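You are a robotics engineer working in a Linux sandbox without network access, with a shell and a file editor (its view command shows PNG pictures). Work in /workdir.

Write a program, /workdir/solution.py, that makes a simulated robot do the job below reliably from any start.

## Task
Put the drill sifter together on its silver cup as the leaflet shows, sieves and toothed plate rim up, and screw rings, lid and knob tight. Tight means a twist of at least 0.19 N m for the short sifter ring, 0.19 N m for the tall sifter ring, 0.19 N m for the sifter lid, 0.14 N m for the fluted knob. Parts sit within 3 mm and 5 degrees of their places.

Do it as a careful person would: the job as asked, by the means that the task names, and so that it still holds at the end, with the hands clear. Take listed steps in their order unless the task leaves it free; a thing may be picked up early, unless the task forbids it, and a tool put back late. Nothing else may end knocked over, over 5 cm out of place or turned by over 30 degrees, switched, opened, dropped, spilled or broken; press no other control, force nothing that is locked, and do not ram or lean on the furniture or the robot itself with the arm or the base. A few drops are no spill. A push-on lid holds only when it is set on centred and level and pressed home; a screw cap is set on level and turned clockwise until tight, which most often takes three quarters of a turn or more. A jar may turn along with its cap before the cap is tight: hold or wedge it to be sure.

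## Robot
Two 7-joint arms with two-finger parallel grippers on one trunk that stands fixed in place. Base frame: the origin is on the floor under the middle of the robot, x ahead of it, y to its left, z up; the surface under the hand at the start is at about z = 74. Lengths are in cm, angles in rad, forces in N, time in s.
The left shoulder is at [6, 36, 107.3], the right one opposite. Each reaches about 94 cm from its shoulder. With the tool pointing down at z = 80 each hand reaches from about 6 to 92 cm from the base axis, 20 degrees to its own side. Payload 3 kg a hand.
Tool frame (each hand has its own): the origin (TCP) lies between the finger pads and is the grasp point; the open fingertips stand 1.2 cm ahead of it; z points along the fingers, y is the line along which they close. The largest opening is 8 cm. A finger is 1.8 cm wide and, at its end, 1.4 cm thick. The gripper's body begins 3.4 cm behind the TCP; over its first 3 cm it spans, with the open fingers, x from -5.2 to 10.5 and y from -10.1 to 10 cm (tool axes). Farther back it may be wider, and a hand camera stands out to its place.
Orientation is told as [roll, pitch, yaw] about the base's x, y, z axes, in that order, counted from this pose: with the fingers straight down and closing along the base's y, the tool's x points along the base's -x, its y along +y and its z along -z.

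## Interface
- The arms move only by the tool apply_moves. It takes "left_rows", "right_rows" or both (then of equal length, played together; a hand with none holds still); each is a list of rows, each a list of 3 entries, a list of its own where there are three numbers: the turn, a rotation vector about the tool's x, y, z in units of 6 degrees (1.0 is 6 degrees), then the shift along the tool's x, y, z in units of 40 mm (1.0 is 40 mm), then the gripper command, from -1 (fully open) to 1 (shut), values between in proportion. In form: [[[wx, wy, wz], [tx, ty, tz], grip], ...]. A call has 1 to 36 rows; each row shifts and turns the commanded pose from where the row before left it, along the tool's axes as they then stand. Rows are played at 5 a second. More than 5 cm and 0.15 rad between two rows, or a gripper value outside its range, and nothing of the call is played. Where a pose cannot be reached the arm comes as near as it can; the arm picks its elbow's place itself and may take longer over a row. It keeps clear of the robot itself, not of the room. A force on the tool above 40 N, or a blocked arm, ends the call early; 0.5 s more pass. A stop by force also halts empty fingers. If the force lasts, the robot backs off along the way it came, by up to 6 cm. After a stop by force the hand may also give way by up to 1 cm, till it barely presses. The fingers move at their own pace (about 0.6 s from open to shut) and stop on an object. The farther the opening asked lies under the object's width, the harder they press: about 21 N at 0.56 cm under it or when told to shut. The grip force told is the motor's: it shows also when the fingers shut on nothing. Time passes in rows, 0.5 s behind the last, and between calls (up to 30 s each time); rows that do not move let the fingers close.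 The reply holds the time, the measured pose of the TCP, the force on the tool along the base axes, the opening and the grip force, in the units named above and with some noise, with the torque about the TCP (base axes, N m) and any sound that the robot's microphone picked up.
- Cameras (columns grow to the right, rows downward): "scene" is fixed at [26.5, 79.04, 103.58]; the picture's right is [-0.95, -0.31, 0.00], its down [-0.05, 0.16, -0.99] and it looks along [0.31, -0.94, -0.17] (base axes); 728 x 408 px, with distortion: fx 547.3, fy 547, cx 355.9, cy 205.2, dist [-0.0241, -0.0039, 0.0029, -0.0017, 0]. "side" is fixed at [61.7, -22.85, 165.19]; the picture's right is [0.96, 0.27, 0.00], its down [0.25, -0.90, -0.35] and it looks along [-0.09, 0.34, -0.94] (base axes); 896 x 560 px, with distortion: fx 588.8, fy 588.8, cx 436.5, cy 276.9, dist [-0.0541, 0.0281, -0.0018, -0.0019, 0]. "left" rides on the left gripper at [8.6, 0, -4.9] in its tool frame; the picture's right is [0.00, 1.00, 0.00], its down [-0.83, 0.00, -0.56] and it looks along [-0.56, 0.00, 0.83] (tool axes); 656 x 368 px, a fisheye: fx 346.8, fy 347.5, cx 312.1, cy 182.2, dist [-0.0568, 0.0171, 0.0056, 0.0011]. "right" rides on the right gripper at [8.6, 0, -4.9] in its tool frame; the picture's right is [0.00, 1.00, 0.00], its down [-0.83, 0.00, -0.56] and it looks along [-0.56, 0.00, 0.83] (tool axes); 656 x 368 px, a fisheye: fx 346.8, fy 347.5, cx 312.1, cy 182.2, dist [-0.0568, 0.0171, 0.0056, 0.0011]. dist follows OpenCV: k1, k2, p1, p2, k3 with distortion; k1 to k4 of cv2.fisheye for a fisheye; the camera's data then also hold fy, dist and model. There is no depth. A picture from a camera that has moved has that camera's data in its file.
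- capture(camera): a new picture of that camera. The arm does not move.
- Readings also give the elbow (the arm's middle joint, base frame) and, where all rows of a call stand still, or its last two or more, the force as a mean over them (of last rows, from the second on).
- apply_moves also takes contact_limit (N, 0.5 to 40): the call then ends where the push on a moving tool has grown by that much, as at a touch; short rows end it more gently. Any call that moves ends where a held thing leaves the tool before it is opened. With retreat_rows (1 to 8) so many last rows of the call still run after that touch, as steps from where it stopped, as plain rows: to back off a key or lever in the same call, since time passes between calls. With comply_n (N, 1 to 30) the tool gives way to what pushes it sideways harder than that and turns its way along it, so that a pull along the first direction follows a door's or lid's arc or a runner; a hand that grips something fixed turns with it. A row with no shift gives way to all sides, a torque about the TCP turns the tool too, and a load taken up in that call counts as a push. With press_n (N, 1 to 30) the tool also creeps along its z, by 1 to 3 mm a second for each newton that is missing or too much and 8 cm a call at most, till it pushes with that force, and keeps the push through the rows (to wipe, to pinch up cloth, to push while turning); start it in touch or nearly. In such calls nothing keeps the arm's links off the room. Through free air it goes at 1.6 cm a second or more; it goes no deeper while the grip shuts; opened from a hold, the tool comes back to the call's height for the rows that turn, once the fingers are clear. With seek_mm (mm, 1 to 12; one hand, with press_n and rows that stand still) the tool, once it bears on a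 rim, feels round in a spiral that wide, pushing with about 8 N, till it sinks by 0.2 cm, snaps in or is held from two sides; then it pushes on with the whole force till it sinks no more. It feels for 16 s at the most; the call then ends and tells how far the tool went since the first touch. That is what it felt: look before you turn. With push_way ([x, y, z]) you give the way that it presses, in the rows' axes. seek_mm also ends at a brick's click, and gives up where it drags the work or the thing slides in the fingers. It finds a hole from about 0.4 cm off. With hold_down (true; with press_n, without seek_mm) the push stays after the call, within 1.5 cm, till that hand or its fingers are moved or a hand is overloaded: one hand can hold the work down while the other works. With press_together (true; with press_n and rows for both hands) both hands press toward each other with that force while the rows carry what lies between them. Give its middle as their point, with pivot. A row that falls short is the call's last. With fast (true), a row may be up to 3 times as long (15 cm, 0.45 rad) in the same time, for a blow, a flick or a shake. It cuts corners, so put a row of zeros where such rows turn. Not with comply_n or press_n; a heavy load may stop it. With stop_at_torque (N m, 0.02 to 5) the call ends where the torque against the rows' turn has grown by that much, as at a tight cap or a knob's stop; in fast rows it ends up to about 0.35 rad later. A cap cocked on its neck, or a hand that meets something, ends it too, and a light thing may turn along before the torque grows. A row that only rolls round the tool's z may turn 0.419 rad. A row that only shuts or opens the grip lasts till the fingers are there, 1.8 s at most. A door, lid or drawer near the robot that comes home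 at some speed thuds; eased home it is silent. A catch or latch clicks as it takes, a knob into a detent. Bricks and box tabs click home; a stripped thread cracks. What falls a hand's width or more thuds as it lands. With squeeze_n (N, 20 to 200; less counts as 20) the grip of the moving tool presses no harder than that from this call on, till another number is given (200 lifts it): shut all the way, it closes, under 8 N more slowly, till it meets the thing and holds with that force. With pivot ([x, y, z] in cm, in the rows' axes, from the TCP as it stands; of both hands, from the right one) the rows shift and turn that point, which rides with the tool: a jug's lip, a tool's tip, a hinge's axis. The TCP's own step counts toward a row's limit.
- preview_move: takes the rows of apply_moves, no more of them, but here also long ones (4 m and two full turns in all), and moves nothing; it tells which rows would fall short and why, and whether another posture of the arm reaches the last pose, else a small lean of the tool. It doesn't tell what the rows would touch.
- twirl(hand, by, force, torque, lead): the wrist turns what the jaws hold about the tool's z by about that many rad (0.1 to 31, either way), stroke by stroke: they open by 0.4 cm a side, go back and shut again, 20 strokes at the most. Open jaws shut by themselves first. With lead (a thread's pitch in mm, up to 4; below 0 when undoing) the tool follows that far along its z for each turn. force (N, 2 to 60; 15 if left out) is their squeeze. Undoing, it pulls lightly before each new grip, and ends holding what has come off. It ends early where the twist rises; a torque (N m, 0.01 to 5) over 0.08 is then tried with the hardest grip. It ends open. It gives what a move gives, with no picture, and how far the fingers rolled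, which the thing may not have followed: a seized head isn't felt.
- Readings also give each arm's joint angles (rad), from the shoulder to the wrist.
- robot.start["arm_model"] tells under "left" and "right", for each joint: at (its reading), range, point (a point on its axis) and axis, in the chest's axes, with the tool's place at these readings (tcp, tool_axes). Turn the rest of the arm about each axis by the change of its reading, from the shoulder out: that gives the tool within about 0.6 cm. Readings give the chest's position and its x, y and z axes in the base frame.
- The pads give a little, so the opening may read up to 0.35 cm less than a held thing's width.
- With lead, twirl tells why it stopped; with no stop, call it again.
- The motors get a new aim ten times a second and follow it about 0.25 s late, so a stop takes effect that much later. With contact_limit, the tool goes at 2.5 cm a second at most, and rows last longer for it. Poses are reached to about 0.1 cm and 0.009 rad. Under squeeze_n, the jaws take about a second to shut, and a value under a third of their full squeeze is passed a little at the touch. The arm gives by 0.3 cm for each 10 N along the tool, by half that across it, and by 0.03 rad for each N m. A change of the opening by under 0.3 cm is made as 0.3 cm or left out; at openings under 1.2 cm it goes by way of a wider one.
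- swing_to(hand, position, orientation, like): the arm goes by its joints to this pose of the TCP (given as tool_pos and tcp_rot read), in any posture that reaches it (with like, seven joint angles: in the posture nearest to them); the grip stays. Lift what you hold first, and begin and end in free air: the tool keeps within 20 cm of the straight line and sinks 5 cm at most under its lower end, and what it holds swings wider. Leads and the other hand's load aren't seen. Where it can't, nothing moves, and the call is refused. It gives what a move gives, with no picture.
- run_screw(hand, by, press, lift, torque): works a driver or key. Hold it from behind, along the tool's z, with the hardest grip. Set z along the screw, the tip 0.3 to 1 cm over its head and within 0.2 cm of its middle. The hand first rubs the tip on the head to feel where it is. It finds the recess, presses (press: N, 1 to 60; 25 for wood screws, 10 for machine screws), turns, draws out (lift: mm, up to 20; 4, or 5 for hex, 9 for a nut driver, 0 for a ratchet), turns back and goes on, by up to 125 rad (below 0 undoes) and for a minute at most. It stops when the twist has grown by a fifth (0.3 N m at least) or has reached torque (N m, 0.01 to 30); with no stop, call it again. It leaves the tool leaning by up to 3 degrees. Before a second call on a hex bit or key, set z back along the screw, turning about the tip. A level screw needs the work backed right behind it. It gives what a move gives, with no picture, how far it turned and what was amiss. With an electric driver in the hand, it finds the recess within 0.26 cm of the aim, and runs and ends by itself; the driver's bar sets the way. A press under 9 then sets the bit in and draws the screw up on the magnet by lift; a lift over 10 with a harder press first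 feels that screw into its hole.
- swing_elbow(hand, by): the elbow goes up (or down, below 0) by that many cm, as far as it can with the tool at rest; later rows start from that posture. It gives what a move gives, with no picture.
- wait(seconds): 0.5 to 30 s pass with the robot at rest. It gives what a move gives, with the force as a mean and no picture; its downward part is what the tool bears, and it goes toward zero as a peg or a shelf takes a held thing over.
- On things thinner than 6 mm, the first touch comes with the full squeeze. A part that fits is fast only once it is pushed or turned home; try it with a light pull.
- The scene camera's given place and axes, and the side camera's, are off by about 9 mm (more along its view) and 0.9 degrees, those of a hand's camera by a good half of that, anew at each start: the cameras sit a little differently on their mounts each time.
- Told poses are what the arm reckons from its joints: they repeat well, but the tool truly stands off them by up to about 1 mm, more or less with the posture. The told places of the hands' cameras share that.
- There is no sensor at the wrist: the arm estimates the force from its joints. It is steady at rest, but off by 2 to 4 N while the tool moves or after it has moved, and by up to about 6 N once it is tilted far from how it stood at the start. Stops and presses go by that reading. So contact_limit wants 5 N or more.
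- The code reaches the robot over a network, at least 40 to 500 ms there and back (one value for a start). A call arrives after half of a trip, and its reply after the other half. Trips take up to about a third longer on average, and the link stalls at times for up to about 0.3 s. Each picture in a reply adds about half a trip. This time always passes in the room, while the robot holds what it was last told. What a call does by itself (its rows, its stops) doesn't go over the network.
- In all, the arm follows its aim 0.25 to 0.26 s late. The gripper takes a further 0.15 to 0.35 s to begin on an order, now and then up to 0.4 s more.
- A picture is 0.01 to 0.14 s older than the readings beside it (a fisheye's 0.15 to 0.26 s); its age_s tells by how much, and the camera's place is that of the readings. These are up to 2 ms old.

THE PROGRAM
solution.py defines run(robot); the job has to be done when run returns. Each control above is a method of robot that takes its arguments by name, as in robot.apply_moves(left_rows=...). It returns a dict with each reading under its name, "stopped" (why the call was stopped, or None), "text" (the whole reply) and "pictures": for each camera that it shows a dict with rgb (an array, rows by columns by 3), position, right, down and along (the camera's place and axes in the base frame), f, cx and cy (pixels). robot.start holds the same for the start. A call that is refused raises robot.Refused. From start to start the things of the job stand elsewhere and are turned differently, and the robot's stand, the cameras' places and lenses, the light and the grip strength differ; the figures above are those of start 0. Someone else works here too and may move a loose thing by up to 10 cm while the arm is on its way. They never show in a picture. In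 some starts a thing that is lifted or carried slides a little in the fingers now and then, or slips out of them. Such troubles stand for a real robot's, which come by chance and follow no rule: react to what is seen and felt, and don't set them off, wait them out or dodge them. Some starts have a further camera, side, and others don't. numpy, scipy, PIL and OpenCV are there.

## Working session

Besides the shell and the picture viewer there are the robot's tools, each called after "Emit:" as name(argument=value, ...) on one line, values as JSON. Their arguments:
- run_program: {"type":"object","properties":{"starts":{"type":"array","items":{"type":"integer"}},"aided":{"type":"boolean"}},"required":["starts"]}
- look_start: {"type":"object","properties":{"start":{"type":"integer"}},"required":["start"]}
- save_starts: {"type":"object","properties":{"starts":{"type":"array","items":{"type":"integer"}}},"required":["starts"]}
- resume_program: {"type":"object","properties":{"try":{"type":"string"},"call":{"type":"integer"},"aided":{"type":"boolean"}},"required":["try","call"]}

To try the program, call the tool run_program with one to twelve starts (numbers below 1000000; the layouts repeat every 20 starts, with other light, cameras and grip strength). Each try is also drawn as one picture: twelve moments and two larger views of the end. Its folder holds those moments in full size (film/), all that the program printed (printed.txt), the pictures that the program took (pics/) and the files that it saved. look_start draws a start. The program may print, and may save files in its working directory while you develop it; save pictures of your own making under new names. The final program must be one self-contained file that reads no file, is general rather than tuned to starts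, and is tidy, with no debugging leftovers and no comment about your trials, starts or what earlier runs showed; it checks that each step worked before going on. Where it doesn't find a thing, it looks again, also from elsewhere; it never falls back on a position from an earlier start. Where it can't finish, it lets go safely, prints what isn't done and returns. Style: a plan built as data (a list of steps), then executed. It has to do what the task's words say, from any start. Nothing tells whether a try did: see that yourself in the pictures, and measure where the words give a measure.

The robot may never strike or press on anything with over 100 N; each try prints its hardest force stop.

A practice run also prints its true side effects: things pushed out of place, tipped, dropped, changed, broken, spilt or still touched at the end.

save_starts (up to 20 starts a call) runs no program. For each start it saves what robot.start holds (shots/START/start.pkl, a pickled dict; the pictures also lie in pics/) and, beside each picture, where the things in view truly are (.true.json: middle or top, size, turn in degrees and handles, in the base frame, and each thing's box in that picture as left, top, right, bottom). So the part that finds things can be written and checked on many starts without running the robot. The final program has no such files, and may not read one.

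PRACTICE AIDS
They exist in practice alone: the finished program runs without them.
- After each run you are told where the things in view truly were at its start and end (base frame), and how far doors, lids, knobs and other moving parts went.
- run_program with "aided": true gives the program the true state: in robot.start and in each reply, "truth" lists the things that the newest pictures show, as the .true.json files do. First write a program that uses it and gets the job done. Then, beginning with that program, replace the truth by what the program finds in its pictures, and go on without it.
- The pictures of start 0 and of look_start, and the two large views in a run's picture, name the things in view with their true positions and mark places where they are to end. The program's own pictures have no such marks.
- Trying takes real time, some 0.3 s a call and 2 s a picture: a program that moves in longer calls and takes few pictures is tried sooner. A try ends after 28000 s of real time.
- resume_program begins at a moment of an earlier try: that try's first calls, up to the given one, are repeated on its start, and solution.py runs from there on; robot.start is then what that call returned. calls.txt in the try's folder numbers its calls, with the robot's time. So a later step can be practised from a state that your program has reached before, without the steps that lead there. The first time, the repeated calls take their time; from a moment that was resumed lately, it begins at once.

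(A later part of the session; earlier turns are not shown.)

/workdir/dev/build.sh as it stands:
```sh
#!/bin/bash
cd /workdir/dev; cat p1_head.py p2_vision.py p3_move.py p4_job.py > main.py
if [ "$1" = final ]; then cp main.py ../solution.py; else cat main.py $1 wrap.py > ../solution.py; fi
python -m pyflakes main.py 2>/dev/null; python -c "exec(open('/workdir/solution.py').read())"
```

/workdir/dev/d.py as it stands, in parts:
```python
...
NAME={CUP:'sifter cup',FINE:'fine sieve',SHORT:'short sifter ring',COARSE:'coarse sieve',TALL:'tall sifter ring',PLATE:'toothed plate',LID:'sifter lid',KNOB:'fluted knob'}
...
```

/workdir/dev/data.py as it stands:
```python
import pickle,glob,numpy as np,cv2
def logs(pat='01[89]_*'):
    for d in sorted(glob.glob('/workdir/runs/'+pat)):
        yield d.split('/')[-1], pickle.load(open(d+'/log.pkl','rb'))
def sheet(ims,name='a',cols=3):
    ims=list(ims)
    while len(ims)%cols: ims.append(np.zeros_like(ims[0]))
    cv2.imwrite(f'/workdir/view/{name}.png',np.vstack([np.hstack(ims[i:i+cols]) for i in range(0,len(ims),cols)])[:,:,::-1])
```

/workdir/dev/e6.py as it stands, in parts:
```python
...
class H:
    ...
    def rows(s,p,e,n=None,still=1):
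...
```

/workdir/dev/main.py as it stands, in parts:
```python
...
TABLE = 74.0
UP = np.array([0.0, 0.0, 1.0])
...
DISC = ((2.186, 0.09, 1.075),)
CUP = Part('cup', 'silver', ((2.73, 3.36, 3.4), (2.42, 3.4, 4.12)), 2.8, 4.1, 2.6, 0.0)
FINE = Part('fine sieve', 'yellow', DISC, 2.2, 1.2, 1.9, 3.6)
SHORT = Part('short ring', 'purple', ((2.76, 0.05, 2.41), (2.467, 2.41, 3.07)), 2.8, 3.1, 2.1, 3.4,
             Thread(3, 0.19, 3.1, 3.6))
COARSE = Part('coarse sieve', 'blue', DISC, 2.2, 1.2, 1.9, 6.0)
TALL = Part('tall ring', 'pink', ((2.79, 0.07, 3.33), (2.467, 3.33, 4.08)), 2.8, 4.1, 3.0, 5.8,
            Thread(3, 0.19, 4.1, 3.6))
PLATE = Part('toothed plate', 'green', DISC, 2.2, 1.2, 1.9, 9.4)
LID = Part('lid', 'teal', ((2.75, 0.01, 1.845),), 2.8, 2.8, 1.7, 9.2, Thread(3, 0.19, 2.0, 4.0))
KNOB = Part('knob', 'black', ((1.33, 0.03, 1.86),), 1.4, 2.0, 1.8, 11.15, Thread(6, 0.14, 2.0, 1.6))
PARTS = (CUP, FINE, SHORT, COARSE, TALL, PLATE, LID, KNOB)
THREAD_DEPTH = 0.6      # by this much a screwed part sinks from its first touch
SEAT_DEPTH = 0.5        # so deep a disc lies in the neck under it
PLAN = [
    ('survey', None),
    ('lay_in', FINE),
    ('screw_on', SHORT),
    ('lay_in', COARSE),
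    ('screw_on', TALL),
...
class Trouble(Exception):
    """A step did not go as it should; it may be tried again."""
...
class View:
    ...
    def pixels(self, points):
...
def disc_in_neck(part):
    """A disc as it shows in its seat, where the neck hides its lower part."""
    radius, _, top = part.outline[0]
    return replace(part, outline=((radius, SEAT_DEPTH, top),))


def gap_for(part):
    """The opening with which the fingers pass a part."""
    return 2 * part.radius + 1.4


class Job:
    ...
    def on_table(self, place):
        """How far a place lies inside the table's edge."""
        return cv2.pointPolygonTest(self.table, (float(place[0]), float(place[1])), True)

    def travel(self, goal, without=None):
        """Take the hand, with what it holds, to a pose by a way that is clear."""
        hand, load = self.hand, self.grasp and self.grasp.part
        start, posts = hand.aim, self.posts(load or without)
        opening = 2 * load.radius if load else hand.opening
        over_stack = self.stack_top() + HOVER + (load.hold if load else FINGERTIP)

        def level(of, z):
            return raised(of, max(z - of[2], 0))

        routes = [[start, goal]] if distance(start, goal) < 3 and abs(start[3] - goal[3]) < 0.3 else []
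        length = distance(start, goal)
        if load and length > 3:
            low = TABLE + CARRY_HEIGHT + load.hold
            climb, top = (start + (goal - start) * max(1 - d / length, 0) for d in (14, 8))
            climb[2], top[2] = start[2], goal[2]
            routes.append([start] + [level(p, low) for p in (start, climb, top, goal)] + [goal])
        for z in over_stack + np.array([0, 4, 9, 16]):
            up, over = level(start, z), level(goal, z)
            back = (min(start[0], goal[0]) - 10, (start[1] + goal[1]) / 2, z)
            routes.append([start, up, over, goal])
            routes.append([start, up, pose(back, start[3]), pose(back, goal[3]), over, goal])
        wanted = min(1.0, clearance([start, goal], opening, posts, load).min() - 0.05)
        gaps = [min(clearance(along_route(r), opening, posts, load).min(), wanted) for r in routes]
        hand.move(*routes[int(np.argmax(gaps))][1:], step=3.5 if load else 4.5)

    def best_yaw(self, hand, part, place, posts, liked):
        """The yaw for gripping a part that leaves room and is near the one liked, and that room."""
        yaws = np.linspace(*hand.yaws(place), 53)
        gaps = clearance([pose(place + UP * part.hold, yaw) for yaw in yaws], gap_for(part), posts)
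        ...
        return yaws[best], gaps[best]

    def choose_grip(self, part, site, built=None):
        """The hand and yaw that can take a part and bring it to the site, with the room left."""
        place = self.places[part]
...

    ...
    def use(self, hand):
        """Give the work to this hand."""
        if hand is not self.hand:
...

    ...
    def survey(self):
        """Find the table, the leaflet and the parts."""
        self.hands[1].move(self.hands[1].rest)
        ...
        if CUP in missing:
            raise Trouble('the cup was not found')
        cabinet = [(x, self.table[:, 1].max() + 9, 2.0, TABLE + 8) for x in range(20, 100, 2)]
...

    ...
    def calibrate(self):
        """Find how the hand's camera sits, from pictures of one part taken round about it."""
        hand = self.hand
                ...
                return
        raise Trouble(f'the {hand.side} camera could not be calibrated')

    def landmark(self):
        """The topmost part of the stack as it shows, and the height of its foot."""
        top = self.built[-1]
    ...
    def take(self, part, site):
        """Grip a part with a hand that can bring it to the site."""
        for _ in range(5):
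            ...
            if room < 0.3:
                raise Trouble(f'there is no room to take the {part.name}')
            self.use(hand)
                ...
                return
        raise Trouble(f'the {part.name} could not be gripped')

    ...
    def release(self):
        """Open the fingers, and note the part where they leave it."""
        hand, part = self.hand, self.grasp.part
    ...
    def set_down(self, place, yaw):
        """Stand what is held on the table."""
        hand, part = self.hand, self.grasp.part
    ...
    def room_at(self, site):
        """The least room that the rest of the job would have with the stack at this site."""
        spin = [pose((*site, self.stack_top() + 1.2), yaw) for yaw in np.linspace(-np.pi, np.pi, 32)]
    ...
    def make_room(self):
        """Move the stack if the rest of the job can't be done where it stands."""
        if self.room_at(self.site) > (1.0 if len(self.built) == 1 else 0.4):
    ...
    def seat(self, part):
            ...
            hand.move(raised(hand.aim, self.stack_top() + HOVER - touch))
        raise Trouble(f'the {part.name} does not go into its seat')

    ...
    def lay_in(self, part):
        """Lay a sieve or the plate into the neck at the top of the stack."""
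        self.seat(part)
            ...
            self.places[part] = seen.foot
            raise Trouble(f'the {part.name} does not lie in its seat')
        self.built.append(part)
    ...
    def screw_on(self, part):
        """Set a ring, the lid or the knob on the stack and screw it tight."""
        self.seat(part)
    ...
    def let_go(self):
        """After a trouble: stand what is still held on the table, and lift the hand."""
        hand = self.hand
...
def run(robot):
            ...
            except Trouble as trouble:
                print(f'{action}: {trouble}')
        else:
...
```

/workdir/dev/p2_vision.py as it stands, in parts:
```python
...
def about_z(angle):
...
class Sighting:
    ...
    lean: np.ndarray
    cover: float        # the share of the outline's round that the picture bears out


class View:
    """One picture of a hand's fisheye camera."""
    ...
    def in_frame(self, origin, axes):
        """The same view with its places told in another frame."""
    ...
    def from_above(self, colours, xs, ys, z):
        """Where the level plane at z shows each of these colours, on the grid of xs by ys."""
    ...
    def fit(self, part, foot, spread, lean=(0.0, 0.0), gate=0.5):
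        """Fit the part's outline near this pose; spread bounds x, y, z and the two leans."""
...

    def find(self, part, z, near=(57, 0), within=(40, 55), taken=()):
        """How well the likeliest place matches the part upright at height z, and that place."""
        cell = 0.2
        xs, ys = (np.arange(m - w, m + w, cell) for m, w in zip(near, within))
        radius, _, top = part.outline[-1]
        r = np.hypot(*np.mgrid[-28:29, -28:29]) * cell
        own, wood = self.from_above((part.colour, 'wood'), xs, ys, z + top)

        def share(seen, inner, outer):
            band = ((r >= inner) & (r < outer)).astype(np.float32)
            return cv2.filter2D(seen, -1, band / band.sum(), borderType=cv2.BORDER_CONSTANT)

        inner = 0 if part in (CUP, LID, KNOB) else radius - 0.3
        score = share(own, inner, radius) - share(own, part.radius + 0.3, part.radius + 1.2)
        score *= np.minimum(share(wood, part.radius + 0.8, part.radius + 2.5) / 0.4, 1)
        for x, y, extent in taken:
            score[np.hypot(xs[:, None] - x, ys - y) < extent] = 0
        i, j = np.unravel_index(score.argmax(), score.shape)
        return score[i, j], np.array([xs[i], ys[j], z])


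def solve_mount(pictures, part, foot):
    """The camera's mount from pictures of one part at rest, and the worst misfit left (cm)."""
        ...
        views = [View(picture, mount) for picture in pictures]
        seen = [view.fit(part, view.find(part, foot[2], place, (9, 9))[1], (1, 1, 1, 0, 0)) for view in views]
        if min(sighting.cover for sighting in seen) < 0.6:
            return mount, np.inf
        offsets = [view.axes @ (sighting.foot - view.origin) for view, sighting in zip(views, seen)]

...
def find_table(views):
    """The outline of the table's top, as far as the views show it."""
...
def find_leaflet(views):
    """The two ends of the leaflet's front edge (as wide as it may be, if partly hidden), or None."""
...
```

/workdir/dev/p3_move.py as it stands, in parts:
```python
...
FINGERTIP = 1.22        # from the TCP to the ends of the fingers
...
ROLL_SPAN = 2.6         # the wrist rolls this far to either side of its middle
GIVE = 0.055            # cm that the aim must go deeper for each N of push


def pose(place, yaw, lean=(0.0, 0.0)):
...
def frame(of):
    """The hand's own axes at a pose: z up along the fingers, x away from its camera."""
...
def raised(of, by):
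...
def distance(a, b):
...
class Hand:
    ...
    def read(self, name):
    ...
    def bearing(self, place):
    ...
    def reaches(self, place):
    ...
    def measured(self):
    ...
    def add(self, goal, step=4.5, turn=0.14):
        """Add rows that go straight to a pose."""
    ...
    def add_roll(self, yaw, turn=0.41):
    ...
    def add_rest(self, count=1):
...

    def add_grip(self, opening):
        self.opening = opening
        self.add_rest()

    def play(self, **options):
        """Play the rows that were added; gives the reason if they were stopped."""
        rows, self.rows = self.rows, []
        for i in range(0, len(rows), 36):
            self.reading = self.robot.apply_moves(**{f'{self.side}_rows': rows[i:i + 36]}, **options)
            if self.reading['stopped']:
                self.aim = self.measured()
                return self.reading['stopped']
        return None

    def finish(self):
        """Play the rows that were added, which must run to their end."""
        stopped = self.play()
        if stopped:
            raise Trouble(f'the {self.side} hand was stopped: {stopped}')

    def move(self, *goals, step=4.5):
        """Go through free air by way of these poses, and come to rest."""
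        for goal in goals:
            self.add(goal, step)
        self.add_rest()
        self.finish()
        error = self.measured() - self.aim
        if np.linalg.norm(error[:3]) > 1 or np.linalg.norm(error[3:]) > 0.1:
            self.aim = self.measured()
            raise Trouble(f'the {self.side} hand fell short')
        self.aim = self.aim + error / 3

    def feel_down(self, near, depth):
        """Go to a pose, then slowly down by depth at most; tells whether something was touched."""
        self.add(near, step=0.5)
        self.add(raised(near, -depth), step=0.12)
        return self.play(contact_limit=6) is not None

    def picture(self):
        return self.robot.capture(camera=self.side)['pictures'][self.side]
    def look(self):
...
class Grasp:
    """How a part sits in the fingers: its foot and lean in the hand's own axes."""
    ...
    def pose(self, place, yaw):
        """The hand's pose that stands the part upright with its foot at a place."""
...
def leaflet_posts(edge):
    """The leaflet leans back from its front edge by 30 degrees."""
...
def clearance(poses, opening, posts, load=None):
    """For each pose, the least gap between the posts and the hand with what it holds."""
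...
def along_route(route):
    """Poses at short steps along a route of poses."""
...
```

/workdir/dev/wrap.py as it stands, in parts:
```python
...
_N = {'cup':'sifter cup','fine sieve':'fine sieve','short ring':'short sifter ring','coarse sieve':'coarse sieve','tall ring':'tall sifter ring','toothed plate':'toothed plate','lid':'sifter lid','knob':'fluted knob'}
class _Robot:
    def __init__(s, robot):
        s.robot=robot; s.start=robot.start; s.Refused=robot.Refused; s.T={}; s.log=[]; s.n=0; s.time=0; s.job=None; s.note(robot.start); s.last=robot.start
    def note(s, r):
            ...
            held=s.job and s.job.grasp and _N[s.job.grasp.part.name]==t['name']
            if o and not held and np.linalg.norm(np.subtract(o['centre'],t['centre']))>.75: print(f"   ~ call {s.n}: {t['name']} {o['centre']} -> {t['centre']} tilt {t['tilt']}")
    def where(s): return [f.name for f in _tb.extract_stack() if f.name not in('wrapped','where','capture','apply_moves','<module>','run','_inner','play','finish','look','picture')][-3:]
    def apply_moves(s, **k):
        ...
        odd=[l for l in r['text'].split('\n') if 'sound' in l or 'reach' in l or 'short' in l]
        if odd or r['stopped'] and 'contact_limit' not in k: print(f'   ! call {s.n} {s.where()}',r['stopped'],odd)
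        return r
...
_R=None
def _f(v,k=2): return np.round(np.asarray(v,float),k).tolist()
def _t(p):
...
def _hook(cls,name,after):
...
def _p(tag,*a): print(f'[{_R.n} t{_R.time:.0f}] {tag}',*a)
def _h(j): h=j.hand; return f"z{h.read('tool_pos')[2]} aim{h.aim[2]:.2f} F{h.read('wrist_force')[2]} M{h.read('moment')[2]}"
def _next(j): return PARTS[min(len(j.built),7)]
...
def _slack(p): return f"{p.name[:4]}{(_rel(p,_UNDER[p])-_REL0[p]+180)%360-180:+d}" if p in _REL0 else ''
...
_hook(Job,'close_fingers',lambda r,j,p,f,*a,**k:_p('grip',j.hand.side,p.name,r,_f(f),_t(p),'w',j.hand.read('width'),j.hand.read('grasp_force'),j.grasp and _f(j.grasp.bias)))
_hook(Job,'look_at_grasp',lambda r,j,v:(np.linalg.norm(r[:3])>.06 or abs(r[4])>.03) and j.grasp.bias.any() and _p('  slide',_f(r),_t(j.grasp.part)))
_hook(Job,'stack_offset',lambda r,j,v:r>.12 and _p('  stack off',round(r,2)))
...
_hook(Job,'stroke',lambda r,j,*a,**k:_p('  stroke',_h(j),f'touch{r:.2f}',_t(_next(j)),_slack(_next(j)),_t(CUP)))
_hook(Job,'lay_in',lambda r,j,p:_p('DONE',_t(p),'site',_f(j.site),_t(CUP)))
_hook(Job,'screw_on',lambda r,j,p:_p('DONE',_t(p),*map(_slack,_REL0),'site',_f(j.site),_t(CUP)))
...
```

View /workdir/view/a.png

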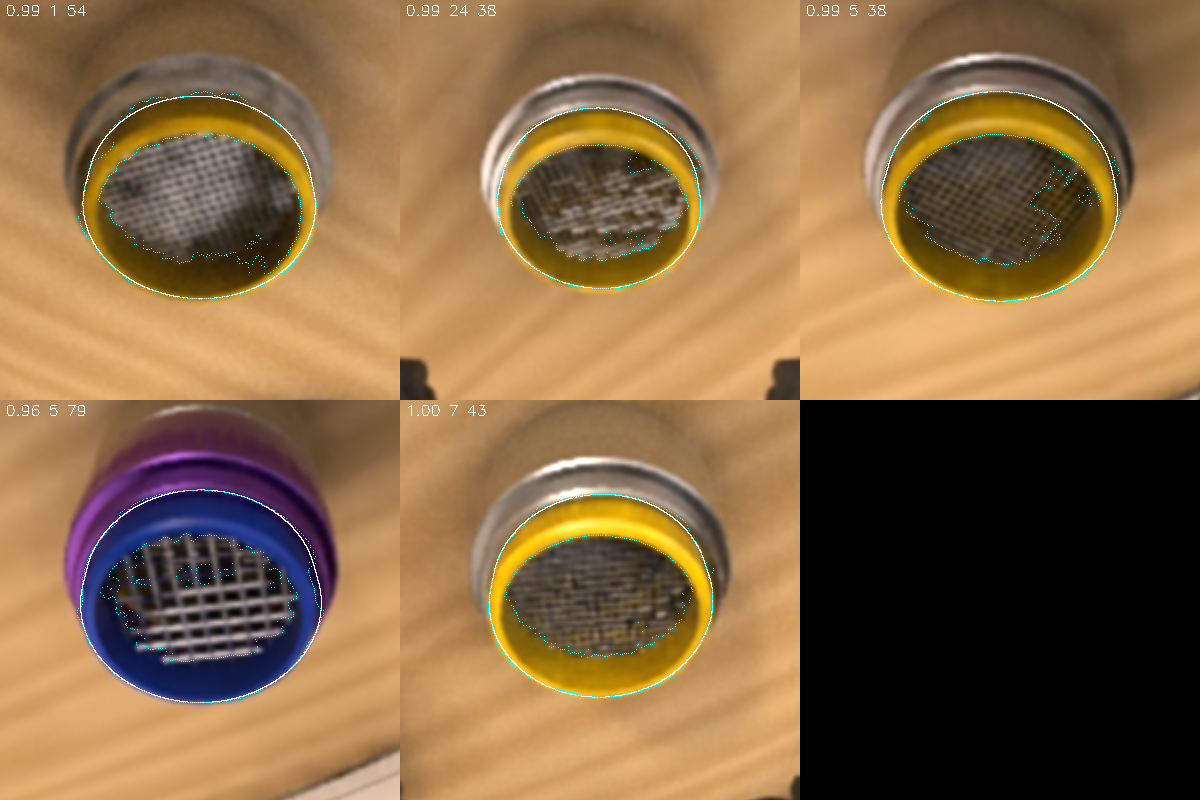

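```bash
cd /workdir/dev; python - <<'E'
import re
s=open('p3_move.py').read()
a=s.index("    def play(self"); b=s.index("    def picture(self)")
s=s[:a]+'''    def play(self, **options):
        """Play the rows that were added; gives the reason if they were stopped."""
        rows, self.rows = self.rows, []
        for i in range(0, len(rows), 36):
            self.reading = self.robot.apply_moves(**{f'{self.side}_rows': rows[i:i + 36]}, **options)
            if self.reading['stopped']:
                break
        self.aim = self.measured()
        return self.reading['stopped']

    def move(self, *goals, step=4.5):
        """Go through free air by way of these poses, and come to rest."""
        for goal in goals:
            self.add(goal, step)
        self.add_rest()
        goal = self.aim
        stopped = self.play()
        if stopped:
            raise Trouble(f'the {self.side} hand was stopped: {stopped}')
        if np.linalg.norm((self.aim - goal)[:3]) > 1 or np.linalg.norm((self.aim - goal)[3:]) > 0.1:
            raise Trouble(f'the {self.side} hand fell short')

    def lower(self, goal, feel=0.0):
        """Go gently to a pose, then slowly on down by feel; tells whether something was touched."""
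        self.add(goal, step=0.5)
        self.add(raised(goal, -feel), step=0.15)
        return self.play(contact_limit=8) is not None

    def grip(self, opening):
        self.opening = opening
        self.add_rest()
        self.play()

'''+s[b:]
s=s.replace('''    def add_grip(self, opening):
        self.opening = opening
        self.add_rest()

''','').replace("GIVE = 0.055            # cm that the aim must go deeper for each N of push\n","")
open('p3_move.py','w').write(s)

s=open('p2_vision.py').read()
s=s.replace("def find(self, part, z, near=(57, 0), within=(40, 55), taken=()):\n        \"\"\"How well the likeliest place matches the part upright at height z, and that place.\"\"\"",
"def find(self, part, z, near, within, others=()):\n        \"\"\"How well the likeliest place matches the part upright at height z, and that place.\n\n        What lies on the other things, given as posts, does not count.\n        \"\"\"")
s=s.replace('''        own, wood = self.from_above((part.colour, 'wood'), xs, ys, z + top)
''','''        own, wood = self.from_above((part.colour, 'wood'), xs, ys, z + top)
        for x, y, extent, height in others:
            for level in np.linspace(TABLE, min(height, self.origin[2] - 4), 5):
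                scale = (self.origin[2] - z - top) / (self.origin[2] - level)
                middle = (self.origin[:2] + ((x, y) - self.origin[:2]) * scale - (xs[0], ys[0])) / cell
                cv2.circle(own, (round(middle[1]), round(middle[0])), round((extent + 0.6) * scale / cell), 0, -1)
''').replace('''        for x, y, extent in taken:
            score[np.hypot(xs[:, None] - x, ys - y) < extent] = 0
''','')
open('p2_vision.py','w').write(s)
E
cat > p4_job.py <<'E'


# ---------------------------------------------------------------- the job

LOOK_HEIGHT = 5.0       # over the grip, for a close look
CARRY_HEIGHT = 5.5      # of a carried part's foot over the table
PEEK_HEIGHT = 8.0       # of a carried part's foot over the stack, for the camera to see past it
HOVER = 1.5             # the least gap over the stack
RUN_PUSH, TIGHT_PUSH = 18, 30   # the push holds the cup on the table against the twist
SEARCH_ORDER = (SHORT, LID, COARSE, FINE, PLATE, TALL, CUP, KNOB)   # the least mistakable first
SHARPEST = (PLATE, COARSE, LID, TALL, SHORT, FINE, CUP, KNOB)       # the best outline first
VANTAGES = [  # x, y toward the hand's own side, z, pitch
    [(46, 20, 108, 0.33), (50, 20, 108, 0.0), (50, -12, 108, 0.0), (46, -12, 108, 0.33)],
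    [(38, 4, 106, 0.35), (55, 4, 105, 0.25), (55, 32, 105, 0.25), (38, 32, 106, 0.35)],
    [(44, -22, 112, 0.15), (60, -8, 108, 0.35), (62, 18, 108, 0.35)],
]


def disc_in_neck(part):
    """A disc as it shows in its seat, where the neck hides its lower part."""
    radius, _, top = part.outline[0]
    return replace(part, outline=((radius, SEAT_DEPTH, top),))


def gap_for(part):
    """The opening with which the fingers pass a part."""
    return 2 * part.radius + 1.4


class Job:
    def __init__(self, robot):
        self.hands = [Hand(robot, 'left'), Hand(robot, 'right')]
        self.hand = self.hands[0]       # the one at work; the other rests
        self.built = [CUP]              # the stack, from the bottom up
        self.places = {}                # of the cup and the loose parts
        self.grasp = None
        self.table = None
        self.furniture = []

    # ------------------------------------------------------------ the room

    @property
    def site(self):
        return self.places[CUP][:2]

    def stack_top(self, built=None):
        top = (built or self.built)[-1]
        return TABLE + top.seat + top.height

    def loose(self):
        return [part for part in self.places if part not in self.built]

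    def things(self, without=None, site=None, built=None):
        """The parts as posts: as they stand, or as they would with another site or a taller stack."""
        built = built or self.built
        posts = [(*self.places[part][:2], part.radius, self.places[part][2] + part.height)
                 for part in self.loose() if part != without and part not in built]
        if CUP in self.places and without not in built:
            posts.append((*(self.site if site is None else site), CUP.radius, self.stack_top(built)))
        return posts

    def posts(self, without=None, site=None, built=None):
        return self.furniture + self.things(without, site, built)

    def on_table(self, place):
        """How far a place lies inside the table's edge."""
        return cv2.pointPolygonTest(self.table, (float(place[0]), float(place[1])), True)

    def travel(self, goal):
        """Take the hand, with what it holds, to a pose by a way that is clear."""
        hand, load = self.hand, self.grasp and self.grasp.part
        start, posts = hand.aim, self.posts(load)
        opening = 2 * load.radius if load else hand.opening
        over_stack = self.stack_top() + HOVER + (load.hold if load else FINGERTIP)

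        def level(of, z):
            return raised(of, max(z - of[2], 0))

        length = distance(start, goal)
        routes = [[start, goal]] if length < 3 and abs(start[3] - goal[3]) < 0.3 else []
        if load and length > 3:
            low = TABLE + CARRY_HEIGHT + load.hold
            climb = start + (goal - start) * max(1 - 14 / length, 0)
            climb[2] = start[2]
            routes.append([start, level(start, low), level(climb, low), level(goal, low), goal])
        for z in over_stack + np.array([0, 4, 9, 16]):
            up, over = level(start, z), level(goal, z)
            back = (min(start[0], goal[0]) - 10, (start[1] + goal[1]) / 2, z)
            routes.append([start, up, over, goal])
            routes.append([start, up, pose(back, start[3]), pose(back, goal[3]), over, goal])
        wanted = min(1.0, clearance([start, goal], opening, posts, load).min() - 0.05)
        gaps = [min(clearance(along_route(r), opening, posts, load).min(), wanted) for r in routes]
        hand.move(*routes[int(np.argmax(gaps))][1:], step=3.5 if load else 4.5)

    def best_yaw(self, hand, part, place, posts, liked):
        """The yaw for gripping a part that leaves room and is near the one liked, and that room."""
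        yaws = np.linspace(*hand.yaws(place), 53)
        gaps = clearance([pose(place + UP * part.hold, yaw) for yaw in yaws], gap_for(part), posts)
        best = np.argmax(np.minimum(gaps, 2.0) - 0.3 * np.abs(yaws - liked))
        return yaws[best], gaps[best]

    def choose_grip(self, part, site, built=None):
        """The hand and yaw that can take a part and bring it to the site, with the room left."""
        place = self.places[part]
        on_stack = part != CUP and distance(place, self.site) < 2 and place[2] > TABLE + 2
        posts = self.posts(part, site, built)
        choices = []
        for hand in self.hands:
            if hand.reaches(place) and hand.reaches(site):
                yaw, room = self.best_yaw(hand, part, place, posts[:-1] if on_stack else posts,
                                          hand.bearing(site))
                stretch = max(distance(place, hand.shoulder), distance(site, hand.shoulder), 70)
                choices.append((min(room, 1.5) + 0.4 * (hand is self.hand) - 0.1 * stretch, hand, yaw, room))
        return max(choices, key=lambda choice: choice[0])[1:] if choices else (None, 0.0, -9.0)

    # ------------------------------------------------------------ looking

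    def use(self, hand):
        """Give the work to this hand."""
        if hand is not self.hand:
            self.travel(self.hand.rest)
            self.hand = hand
        if not hand.calibrated:
            self.calibrate()

    def landmark(self):
        """The topmost part of the stack as it shows, and the height of its foot."""
        top = self.built[-1]
        return disc_in_neck(top) if top.outline == DISC else top, TABLE + top.seat

    def spot_parts(self, views, parts):
        """Note where the views show these parts (the cup with its stack); gives the ones missing."""
        low, high = np.maximum(self.table.min(0) - 2, -44), self.table.max(0) + 2
        for part in parts:
            self.places.pop(part, None)
        for part in (part for part in SEARCH_ORDER if part in parts):
            shape, z = self.landmark() if part == CUP else (part, TABLE)
            found = [(*view.find(shape, z, (low + high) / 2, (high - low) / 2, self.things()), view)
                     for view in views]
            found = [(score - 0.004 * distance(place, view.origin), place) for score, place, view in found
                     if score > (0.25 if shape.height < 1.5 else 0.5) and self.on_table(place) > -1.5]
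            if found:
                self.places[part] = np.array([*max(found, key=lambda one: one[0])[1][:2], TABLE])
        return [part for part in parts if part not in self.places]

    def overviews(self, vantages):
        views = []
        for x, y, z, pitch in vantages:
            self.travel(pose((x, y * self.hand.sign, z), 0, (0, pitch)))
            views.append(self.hand.look())
        return views

    def survey(self):
        """Find the table, the leaflet and the parts."""
        self.hands[1].move(self.hands[1].rest)
        views, missing, leaflet = [], PARTS, None
        for vantages in VANTAGES:
            views += self.overviews(vantages)
            self.table, leaflet = find_table(views), find_leaflet(views)
            if self.table is not None:
                missing = self.spot_parts(views, PARTS)
            if leaflet is not None and not missing:
                break
        if CUP in missing:
            raise Trouble('the cup was not found')
        cabinet = [(x, self.table[:, 1].max() + 9, 2.0, TABLE + 8) for x in range(20, 100, 2)]
        self.furniture = cabinet + ([] if leaflet is None else leaflet_posts(leaflet))

    def search(self, part):
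        """Look over the whole table for a part that is not where it was."""
        views = []
        for vantages in VANTAGES:
            views += self.overviews(vantages)
            if part not in self.spot_parts(views, (CUP, *PARTS[len(self.built):])) and CUP in self.places:
                return
        raise Trouble(f'the {part.name} was not found')

    def close_look(self, part, place, yaw):
        self.travel(pose(place + UP * (part.hold + LOOK_HEIGHT), yaw))
        return self.hand.look()

    def sight(self, view, part, near, others=()):
        """The foot of a part that stands upright at the height of near and not far from it."""
        score, foot = view.find(part, near[2], near[:2], (13, 13), others)
        seen = view.fit(part, foot, (1, 1, 0.02, 0, 0))
        return seen.foot if score > 0.25 and seen.cover > 0.55 else None

    def calibrate(self):
        """Find how the hand's camera sits, from pictures of one part taken round about it."""
        hand = self.hand
        for part in SHARPEST:
            if part not in self.places or not hand.reaches(self.places[part]) or len(self.built) > 1 and part == CUP:
                continue
            foot, posts = self.places[part], self.posts()
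            low, high = hand.yaws(foot)
            poses = []
            for turn, aside, height in ((0, 0, 16), (-1.2, 0, 8), (0, -5, 8), (0, 5, 8), (1.2, 0, 8)):
                wanted = np.clip(hand.bearing(foot) / 2 + turn, low, high)
                options = [pose(foot + about_z(yaw) @ (0, aside, height + lift), yaw)
                           for lift in (0, 3, 7) for yaw in np.linspace(wanted, wanted - turn * 0.5, 4)]
                poses += [p for p in options if hand.reaches(p) and clearance(p, 8, posts)[0] > 1.5][:1]
            if len(poses) < 4 or np.ptp([p[3] for p in poses]) < 1.3:
                continue
            pictures = []
            for goal in poses:
                self.travel(goal)
                pictures.append(hand.picture())
            mount, misfit = solve_mount(pictures, part, foot)
            if misfit < 0.06:
                hand.mount, hand.calibrated = mount, True
                return
        raise Trouble(f'the {hand.side} camera could not be calibrated')

    def look_at_stack(self, part, z, pose_over):
        """Find the stack exactly, by a part on it whose foot is at z; gives the last view."""
        for _ in range(4):
            self.travel(pose_over(self.site))
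            view, near = self.hand.look(), np.array([*self.site, z])
            foot = self.sight(view, part, near, self.things(CUP) if part == CUP else ())
            if foot is None:
                break
            self.places[CUP] = np.array([*foot[:2], TABLE])
            if distance(foot, near) < 1.2:
                return view
            if not self.hand.reaches(self.site):
                break
        raise Trouble('the stack is not where it was')

    def look_at_grasp(self, view):
        """How far the part has slid and tipped in the fingers from where it is believed to be."""
        hand, grasp = self.hand, self.grasp
        now = hand.measured()
        seen = view.in_frame(now[:3], frame(now)).fit(
            grasp.part, grasp.foot + grasp.bias[:3], (0.5, 0.2, 0.5, 0, 0.15), grasp.lean + grasp.bias[3:], 0.6)
        return np.r_[seen.foot - grasp.foot, seen.lean - grasp.lean] - grasp.bias

    def follow_slide(self, view):
        if not self.holds(self.grasp.part):
            raise Trouble(f'the {self.grasp.part.name} has slipped')
        self.look_at_grasp(view)

    # ------------------------------------------------------------ handling

    def holds(self, part):
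        return abs(self.hand.read('width') + 0.08 - 2 * part.radius) < 0.25

    def take(self, part):
        """Grip a part with a hand that can bring it to the stack."""

    def take(self, part, site):
        """Grip a part with a hand that can bring it to the site."""
        for _ in range(5):
            if part not in self.places:
                self.search(part)
            hand, yaw, room = self.choose_grip(part, site)
            if room < 0.3:
                raise Trouble(f'there is no room to take the {part.name}')
            self.use(hand)
            hand.opening = gap_for(part)
            shape, z = self.landmark() if part == CUP else (part, self.places[part][2])
            near = np.array([*self.places[part][:2], z])
            view = self.close_look(shape, near, yaw)
            foot = self.sight(view, shape, near, self.things(part) if shape in (CUP, KNOB) else ())
            if foot is None:
                self.search(part)
                continue
            self.places[part][:2] = foot[:2]
            if distance(foot, near) < 1.5 and self.close_fingers(part, self.places[part], yaw):
                return
        raise Trouble(f'the {part.name} could not be gripped')

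    def close_fingers(self, part, foot, yaw):
        hand, grip = self.hand, pose(foot + UP * part.hold, yaw)
        above = hand.aim
        if not hand.lower(grip):
            hand.grip(0)
            if self.holds(part):
                now = hand.measured()
                self.grasp = Grasp(part, (foot - now[:3]) @ frame(now) * (1, 0, 1), np.zeros(2), np.zeros(5))
                self.grasp.bias = self.look_at_grasp(hand.look())
                return True
            hand.grip(gap_for(part))
        hand.move(pose((*hand.aim[:2], above[2]), yaw))
        return False

    def release(self):
        """Open the fingers, and note the part where they leave it."""
        hand, part = self.hand, self.grasp.part
        self.places[part] = self.grasp.place(hand.measured())
        self.grasp = None
        hand.grip(gap_for(part))

    def set_down(self, place, yaw):
        """Stand what is held on the table."""
        hand, part = self.hand, self.grasp.part
        self.travel(self.grasp.pose((*place[:2], TABLE + CARRY_HEIGHT), yaw))
        self.follow_slide(hand.look())
        hand.lower(self.grasp.pose((*place[:2], TABLE + 0.7), yaw), feel=1.4)
        self.release()
        self.places[part][2] = TABLE
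        hand.move(raised(hand.aim, LOOK_HEIGHT))

    def room_at(self, site):
        """The least room that the rest of the job would have with the stack at this site."""
        spin = [pose((*site, self.stack_top() + 1.2), yaw) for yaw in np.linspace(-np.pi, np.pi, 32)]
        rooms = [clearance(spin, 7, self.posts(CUP)).min(), self.on_table(site) - 3.5]
        for i in range(len(self.built), len(PARTS)):
            if PARTS[i] in self.places:
                rooms.append(self.choose_grip(PARTS[i], site, PARTS[:i])[2])
        return min(rooms)

    def make_room(self):
        """Move the stack if the rest of the job can't be done where it stands."""
        if self.room_at(self.site) > (1.0 if len(self.built) == 1 else 0.4):
            return
        sites = [np.array([x, y], float) for x in range(30, 76, 2) for y in range(-30, 31, 2)]
        sites = [site for site in sites if self.on_table(site) > 6
                 and any(hand.reaches(site) and hand.reaches(self.site) for hand in self.hands)]

        def appeal(site):
            spacing = min([distance(site, self.places[part]) for part in self.loose()] + [13])
            stretch = max([distance(site, hand.shoulder) for hand in self.hands] + [70])
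            return spacing - 0.5 * stretch - 0.08 * distance(site, self.site)

        sites = sorted(sites, key=appeal, reverse=True)[:80]
        site = sites[int(np.argmax([min(self.room_at(site), 2.5) for site in sites]))]
        self.take(CUP, site)
        posts = self.posts(CUP)
        self.set_down(site, self.best_yaw(self.hand, CUP, np.array([*site, TABLE]), posts, self.hand.aim[3])[0])

    def seat(self, part):
        """Fetch a part and feel it into its seat on the stack; it stays in the fingers."""
        self.make_room()
        self.take(part, self.site)
        hand, top = self.hand, self.stack_top()
        touch = TABLE + part.seat + (THREAD_DEPTH if part.thread else 0)

        def over(site, height):
            return self.grasp.pose((*site, top + height), hand.bearing(site))

        for _ in range(4):
            self.follow_slide(self.look_at_stack(*self.landmark(), lambda site: over(site, PEEK_HEIGHT)))
            hand.lower(over(self.site, 0.4))
            hand.add_rest(3)
            hand.play(press_n=6, seek_mm=4)
            foot = self.grasp.place(hand.measured())
            if -0.8 < foot[2] - touch < 0.18:
                self.places[CUP][:2] = foot[:2]
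                return
        raise Trouble(f'the {part.name} does not go into its seat')

    def lay_in(self, part):
        """Lay a sieve or the plate into the neck at the top of the stack."""
        self.seat(part)
        self.release()
        near = np.array([*self.site, TABLE + part.seat])
        view = self.close_look(part, near, self.hand.aim[3])
        seen = view.fit(disc_in_neck(part), near, (0.5, 0.5, 0.3, 0.1, 0.1))
        if seen.cover < 0.55 or abs(seen.foot[2] - near[2]) > 0.5 or np.linalg.norm(seen.lean) > 0.15:
            self.places[part] = seen.foot
            raise Trouble(f'the {part.name} does not lie in its seat')
        self.built.append(part)
        del self.places[part]

    def screw_on(self, part):
        """Set a ring, the lid or the knob on the stack and screw it tight."""
        self.seat(part)
        hand, thread = self.hand, part.thread
        hand.add_roll(hand.aim[3] - 1.5, 0.2)
        hand.play(press_n=8)
        self.release()
        foot, home = self.places.pop(part)[2], TABLE + part.seat
        self.built.append(part)
        for _ in range(2 * thread.turns + 2):
            before, foot = foot, self.stroke(part, foot, RUN_PUSH, 2 * ROLL_SPAN)
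            if foot - home < 0.15 and before - foot < 0.25 * THREAD_DEPTH / thread.turns:
                break
        for _ in range(2):
            self.stroke(part, foot, TIGHT_PUSH, 1.5)
        self.stroke(part, foot, TIGHT_PUSH, 1.5, stop_at_torque=thread.twist)
        hand.move(raised(hand.aim, 3))

    def stroke(self, part, foot, push, angle, **options):
        """Press the fingertips on the part and turn clockwise; gives the height of its foot then."""
        hand, thread = self.hand, part.thread
        face = foot + thread.face + FINGERTIP
        hand.add(pose((*hand.aim[:2], face + 2.5), hand.aim[3]), step=1.5)
        hand.opening = thread.spread
        hand.add_roll(hand.yaws(self.site)[1])
        mark = (LID, TABLE + LID.seat) if part == KNOB else (part, foot)
        self.look_at_stack(*mark, lambda site: pose((*site, face + 2.5), hand.yaws(site)[1]))
        hand.lower(pose((*self.site, face + 0.3), hand.aim[3]))
        hand.add_rest(2)
        hand.add_roll(hand.aim[3] - angle, 0.3 if push == RUN_PUSH else 0.15)
        hand.play(press_n=push, **options)
        return hand.aim[2] - thread.face - FINGERTIP

    def let_go(self):
        """After a trouble: stand what is still held on the table, and lift the hand."""
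        hand = self.hand
        hand.rows, hand.aim = [], hand.measured()
        if self.grasp:
            part = self.grasp.part
            if self.holds(part):
                self.set_down(self.places[part], hand.aim[3])
            else:
                self.release()
                self.places[part][2] = TABLE
        hand.move(raised(hand.aim, 3))


def run(robot):
    job = Job(robot)
    for index, (action, part) in enumerate(PLAN):
        for _ in range(3):
            try:
                getattr(job, action)(*([part] if part else []))
                break
            except Trouble as trouble:
                print(f'{action}: {trouble}')
                if part in job.built:
                    return
                job.let_go()
        else:
            return
    job.travel(job.hand.rest)
E
python - <<'E'
s=open('/workdir/dev/p4_job.py').read()
s=s.replace('''    def take(self, part):
        """Grip a part with a hand that can bring it to the stack."""

''','')
open('/workdir/dev/p4_job.py','w').write(s)
s=open('/workdir/dev/wrap.py').read()
s=s.replace('''            if o and not held and np.linalg.norm(np.subtract(o['centre'],t['centre']))>.75:''','''            if held and 'time' in r:
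                h=s.job.hand; keep=h.reading; h.reading=r; now=h.measured(); h.reading=keep
                q=np.r_[(np.array(t['centre'])-now[:3])@frame(now),t['tilt']/15]
                if s.q is not None and s.q[0]==t['name'] and np.abs(q-s.q[1]).max()>.22: print(f"   ^ call {s.n} {s.where()[-2:]}: {t['name']} in hand {_f(s.q[1])} -> {_f(q)}")
                s.q=(t['name'],q)
            if o and not held and np.linalg.norm(np.subtract(o['centre'],t['centre']))>1.2:''').replace("s.job=None;","s.job=None; s.q=None;")
a=s.index("_hook(Job,'look_at_grasp'"); b=s.index("_hook(Job,'lay_in'")
s=s[:a]+'''_hook(Job,'look_at_grasp',lambda r,j,v:(np.linalg.norm(r[:3])>.15 or abs(r[4])>.07) and j.grasp.bias.any() and _p('  slide',_f(r),_t(j.grasp.part)))
_hook(Job,'set_down',lambda r,j,*a:_p('set down',_f(a[0]),_t(CUP)))
_hook(Job,'search',lambda r,j,p:_p('searched',p.name,_f(j.places[p]),_t(p)))
_hook(Job,'seat',_seat)
def _lower(r,h,g,**k):
    j=_R.job
    if _R.where()[-1:]==['seat'] or 'seat' in _R.where()[-2:] and j.grasp:
        a,b=_R.T[_N[j.grasp.part.name]],_R.T[_N['cup']]; _p('  over',r,'off',_f(np.subtract(a['centre'],b['centre'])[:2],1),'z',a['foot_top_z'][0],'t',a['tilt'])
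_hook(Hand,'lower',_lower)
_hook(Job,'stroke',lambda r,j,p,f,push,*a,**k:_p(f'  s{push}',f'h{r-TABLE-p.seat:.2f}',_h(j),_slack(p),'e',_f(np.subtract(_R.T[_N['cup']]['centre'][:2],j.site),1),'cupyaw',_R.T[_N['cup']]['yaw'],(j.hand.reading['stopped'] or '')[:60]))
'''+s[b:]
s=s.replace('''return f"z{h.read('tool_pos')[2]} aim{h.aim[2]:.2f} F''','''return f"F''').replace("if odd or r['stopped'] and 'contact_limit' not in k:","if odd or r['stopped'] and 'contact_limit' not in k and 'stop_at_torque' not in k:")
open('/workdir/dev/wrap.py','w').write(s)
E
./build.sh; cat > t6.py <<'E'
from d import *
import data
for n,L in data.logs():
    T={}
    for t,c,r in L[::-1]: T.update({a['name']:a for a in r['truth']})
    views=[View(r['pictures'][c],np.zeros(6)) for t,c,r in L[:2]]
    j=Job.__new__(Job); j.built=[CUP]; j.places={}; j.table=find_table(views)
    m=j.spot_parts(views,PARTS)
    print(n,[p.name for p in m],[(p.name,round(distance(j.places[p],T[NAME[p]]['centre']),1)) for p in j.places if distance(j.places[p],T[NAME[p]]['centre'])>2])
E
python t6.py
```

```text
018_start1 [] []
018_start15 [] []
018_start3 [] [('tall ring', np.float64(2.2))]
018_start7 [] []
019_start20 [] [('cup', np.float64(2.0)), ('knob', np.float64(2.0))]
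019_start22 [] [('knob', np.float64(67.3))]
019_start24 [] []
019_start26 [] []
019_start28 [] []
019_start29 [] []
019_start30 [] []
019_start32 [] [('knob', np.float64(54.7))]
019_start33 [] []
019_start34 [] []
019_start36 [] []
019_start38 [] []
```

```bash
cd /workdir/dev; cat > u3.py <<'E'
from d import *
import data
ims=[]
for n,L in data.logs('019_start[23]2'):
    T={}
    for t,c,r in L[::-1]: T.update({a['name']:a for a in r['truth']})
    views=[View(r['pictures'][c],np.zeros(6)) for t,c,r in L[:2]]
    j=Job.__new__(Job); j.built=[CUP]; j.places={}; j.table=find_table(views)
    m=j.spot_parts(views,PARTS); k=j.places.pop(KNOB); tr=np.array([*T[NAME[KNOB]]['centre'][:2],74])
    for v in views:
        a=[v.find(KNOB,TABLE,p[:2],(3,3),j.things()) for p in (k,tr)]
        print(n,[(round(float(s),2),f.round(1).tolist(),round(v.fit(KNOB,f,(1,1,.02,0,0)).cover,2)) for s,f in a])
        im=np.clip(v.rgb*255,0,255).astype(np.uint8)
        for p,c in ((k,(255,0,0)),(tr,(0,255,0))): cv2.circle(im,tuple(v.pixels(p+UP).round().astype(int).tolist()),22,c,1)
        ims.append(im)
sheet(ims,'a',2)
E
python u3.py
```

```text
019_start22 [(0.38, [38.4, -27.8, 74.0], np.float64(0.29)), (0.68, [58.6, 36.0, 74.0], np.float64(0.99))]
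019_start22 [(0.0, [35.8, -30.8, 74.0], 0.0), (0.69, [58.6, 35.0, 74.0], np.float64(1.0))]
019_start32 [(0.33, [42.6, -32.4, 74.0], 0.0), (0.65, [64.5, 17.2, 74.0], np.float64(1.0))]
019_start32 [(0.0, [40.0, -35.4, 74.0], 0.0), (0.58, [63.1, 17.6, 74.0], np.float64(1.0))]
```

View /workdir/view/a.png

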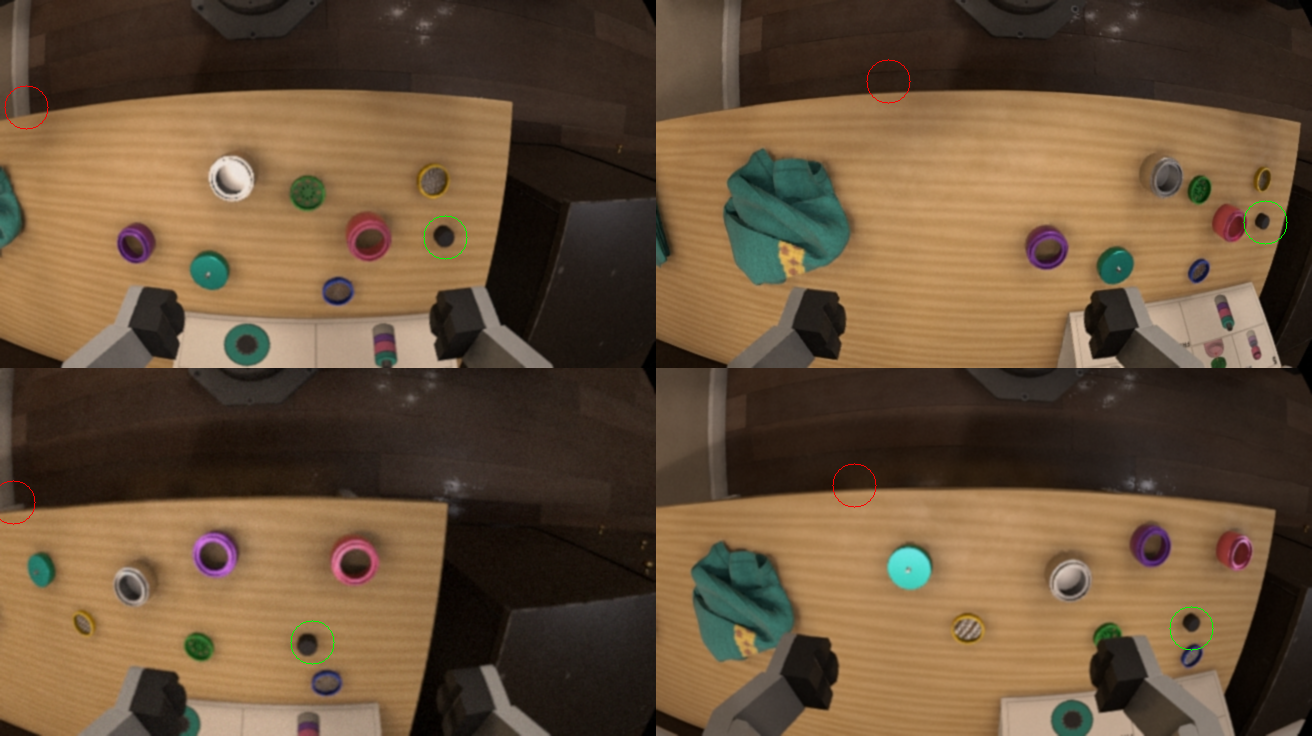

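```bash
cd /workdir/dev; cat > u3.py <<'E'
from d import *
import data
R={p:[] for p in PARTS}
for n,L in data.logs():
    T={}
    for t,c,r in L[::-1]: T.update({a['name']:a for a in r['truth']})
    views=[View(r['pictures'][c],np.zeros(6)) for t,c,r in L[:2]]
    j=Job.__new__(Job); j.built=[CUP]; j.table=find_table(views)
    low, high = np.maximum(j.table.min(0) - 2, -44), j.table.max(0) + 2
    j.places={}
    for p in SEARCH_ORDER:
        tr=np.array([*T[NAME[p]]['centre'][:2],74])
        for v in views:
            s,f=v.find(p,TABLE,(low+high)/2,(high-low)/2,j.things()); c=v.fit(p,f,(1,1,.3,0,0),gate=.6).cover
            R[p].append((distance(f,tr)<3,s,c))
            if distance(f,tr)>3: print(n,p.name,round(s,2),round(c,2),f.round(),round(j.on_table(f),1),v.pixels(tr).round())
        j.places[p]=tr
for p in R:
    a=np.array([r[1:] for r in R[p] if r[0]]); print(p.name,len(a),np.percentile(a,[0,10,50],axis=0).T.round(2).tolist())
E
python u3.py
```

```text
018_start15 tall ring 0.6 0.4 [61. 22. 74.] 3.3 [562. 239.]
019_start22 knob 0.76 0.29 [ 39. -28.  74.] -1.4 [443. 235.]
019_start30 knob 0.72 0.29 [ 44. -31.  74.] -1.5 [139. 197.]
019_start32 knob 0.67 0.0 [ 43. -32.  74.] -1.0 [312. 270.]
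019_start34 knob 0.62 0.39 [43.  0. 74.] -1.2 [470. 310.]
019_start36 knob 0.61 0.4 [38. -4. 74.] -1.0 [461. 281.]
cup 32 [[0.89, 0.98, 1.0], [0.65, 0.76, 0.97]]
fine sieve 32 [[0.29, 0.87, 0.94], [0.2, 0.5, 0.62]]
short ring 32 [[0.97, 0.99, 1.0], [0.58, 0.91, 1.0]]
coarse sieve 32 [[0.29, 0.46, 0.76], [0.53, 0.71, 0.99]]
tall ring 31 [[0.36, 0.59, 0.89], [0.49, 0.67, 1.0]]
toothed plate 32 [[0.51, 0.73, 0.88], [0.62, 1.0, 1.0]]
lid 32 [[0.88, 0.93, 0.97], [0.68, 0.82, 1.0]]
knob 27 [[0.58, 0.7, 0.75], [0.97, 0.98, 1.0]]
```

```bash
cd /workdir/dev; python - <<'E'
s=open('p2_vision.py').read()
s=s.replace('''        """How well the likeliest place matches the part upright at height z, and that place.

        What lies on the other things, given as posts, does not count.
        """''','''        """The best sighting of the part standing upright at height z, or None.

        What shows on the other things, given as posts, does not count.
        """''')
s=s.replace('''        i, j = np.unravel_index(score.argmax(), score.shape)
        return score[i, j], np.array([xs[i], ys[j], z])
''','''        found = []
        for _ in range(3):
            i, j = np.unravel_index(score.argmax(), score.shape)
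            if score[i, j] > 0.25:
                seen = self.fit(part, (xs[i], ys[j], z), (1, 1, 0.02, 0, 0))
                found.append(replace(seen, match=seen.cover + score[i, j]))
            score[np.hypot(xs[:, None] - xs[i], ys - ys[j]) < 3] = 0
        return max((seen for seen in found if seen.cover > 0.48), key=lambda seen: seen.match, default=None)
''')
s=s.replace('''    cover: float        # the share of the outline's round that the picture bears out
''','''    cover: float        # the share of the outline's round that the picture bears out
    match: float = 0.0  # the cover and how well the colour fills the outline, together
''')
s=s.replace('''        seen = [view.fit(part, view.find(part, foot[2], place, (9, 9))[1], (1, 1, 1, 0, 0)) for view in views]
        if min(sighting.cover for sighting in seen) < 0.6:
            return mount, np.inf
''','''        seen = [view.find(part, foot[2], place, (9, 9)) for view in views]
        seen = [one and view.fit(part, one.foot, (1, 1, 1, 0, 0)) for view, one in zip(views, seen)]
        if not all(one and one.cover > 0.6 for one in seen):
            return mount, np.inf
''')
open('p2_vision.py','w').write(s)
s=open('p4_job.py').read()
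a=s.index("            found = [(*view.find(shape"); b=s.index("        return [part for part in parts if part not in self.places]")
s=s[:a]+'''            found = [view.find(shape, z, (low + high) / 2, (high - low) / 2, self.things()) for view in views]
            found = [(seen.match - 0.004 * distance(seen.foot, view.origin), *seen.foot[:2])
                     for seen, view in zip(found, views) if seen and self.on_table(seen.foot) > -1.5]
            if found:
                self.places[part] = np.array([*max(found)[1:], TABLE])
'''+s[b:]
a=s.index("    def sight(self"); b=s.index("    def calibrate(self)")
s=s[:a]+s[b:]
s=s.replace('''            view, near = self.hand.look(), np.array([*self.site, z])
            foot = self.sight(view, part, near, self.things(CUP) if part == CUP else ())
            if foot is None:
                break
            self.places[CUP] = np.array([*foot[:2], TABLE])
            if distance(foot, near) < 1.2:''','''            view, near = self.hand.look(), self.site
            seen = view.find(part, z, near, (13, 13), self.things(CUP) if part == CUP else ())
            if not seen:
                break
            self.places[CUP] = np.array([*seen.foot[:2], TABLE])
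            if distance(seen.foot, near) < 1.2:''')
s=s.replace('''            foot = self.sight(view, shape, near, self.things(part) if shape in (CUP, KNOB) else ())
            if foot is None:
                self.search(part)
                continue
            self.places[part][:2] = foot[:2]
            if distance(foot, near) < 1.5''','''            seen = view.find(shape, z, near[:2], (13, 13), self.things(part) if shape in (CUP, KNOB) else ())
            if not seen:
                self.search(part)
                continue
            self.places[part][:2] = seen.foot[:2]
            if distance(seen.foot, near) < 1.5''')
open('p4_job.py','w').write(s)
E
./build.sh; time python t6.py
```

```text
018_start1 [] []
018_start15 [] []
018_start3 [] []
018_start7 [] []
019_start20 [] []
019_start22 [] []
019_start24 [] []
019_start26 [] []
019_start28 [] []
019_start29 [] []
019_start30 [] []
019_start32 [] []
019_start33 [] []
019_start34 [] []
019_start36 [] []
019_start38 [] []
real	0m19.745s
user	0m19.223s
sys	0m0.368s
```

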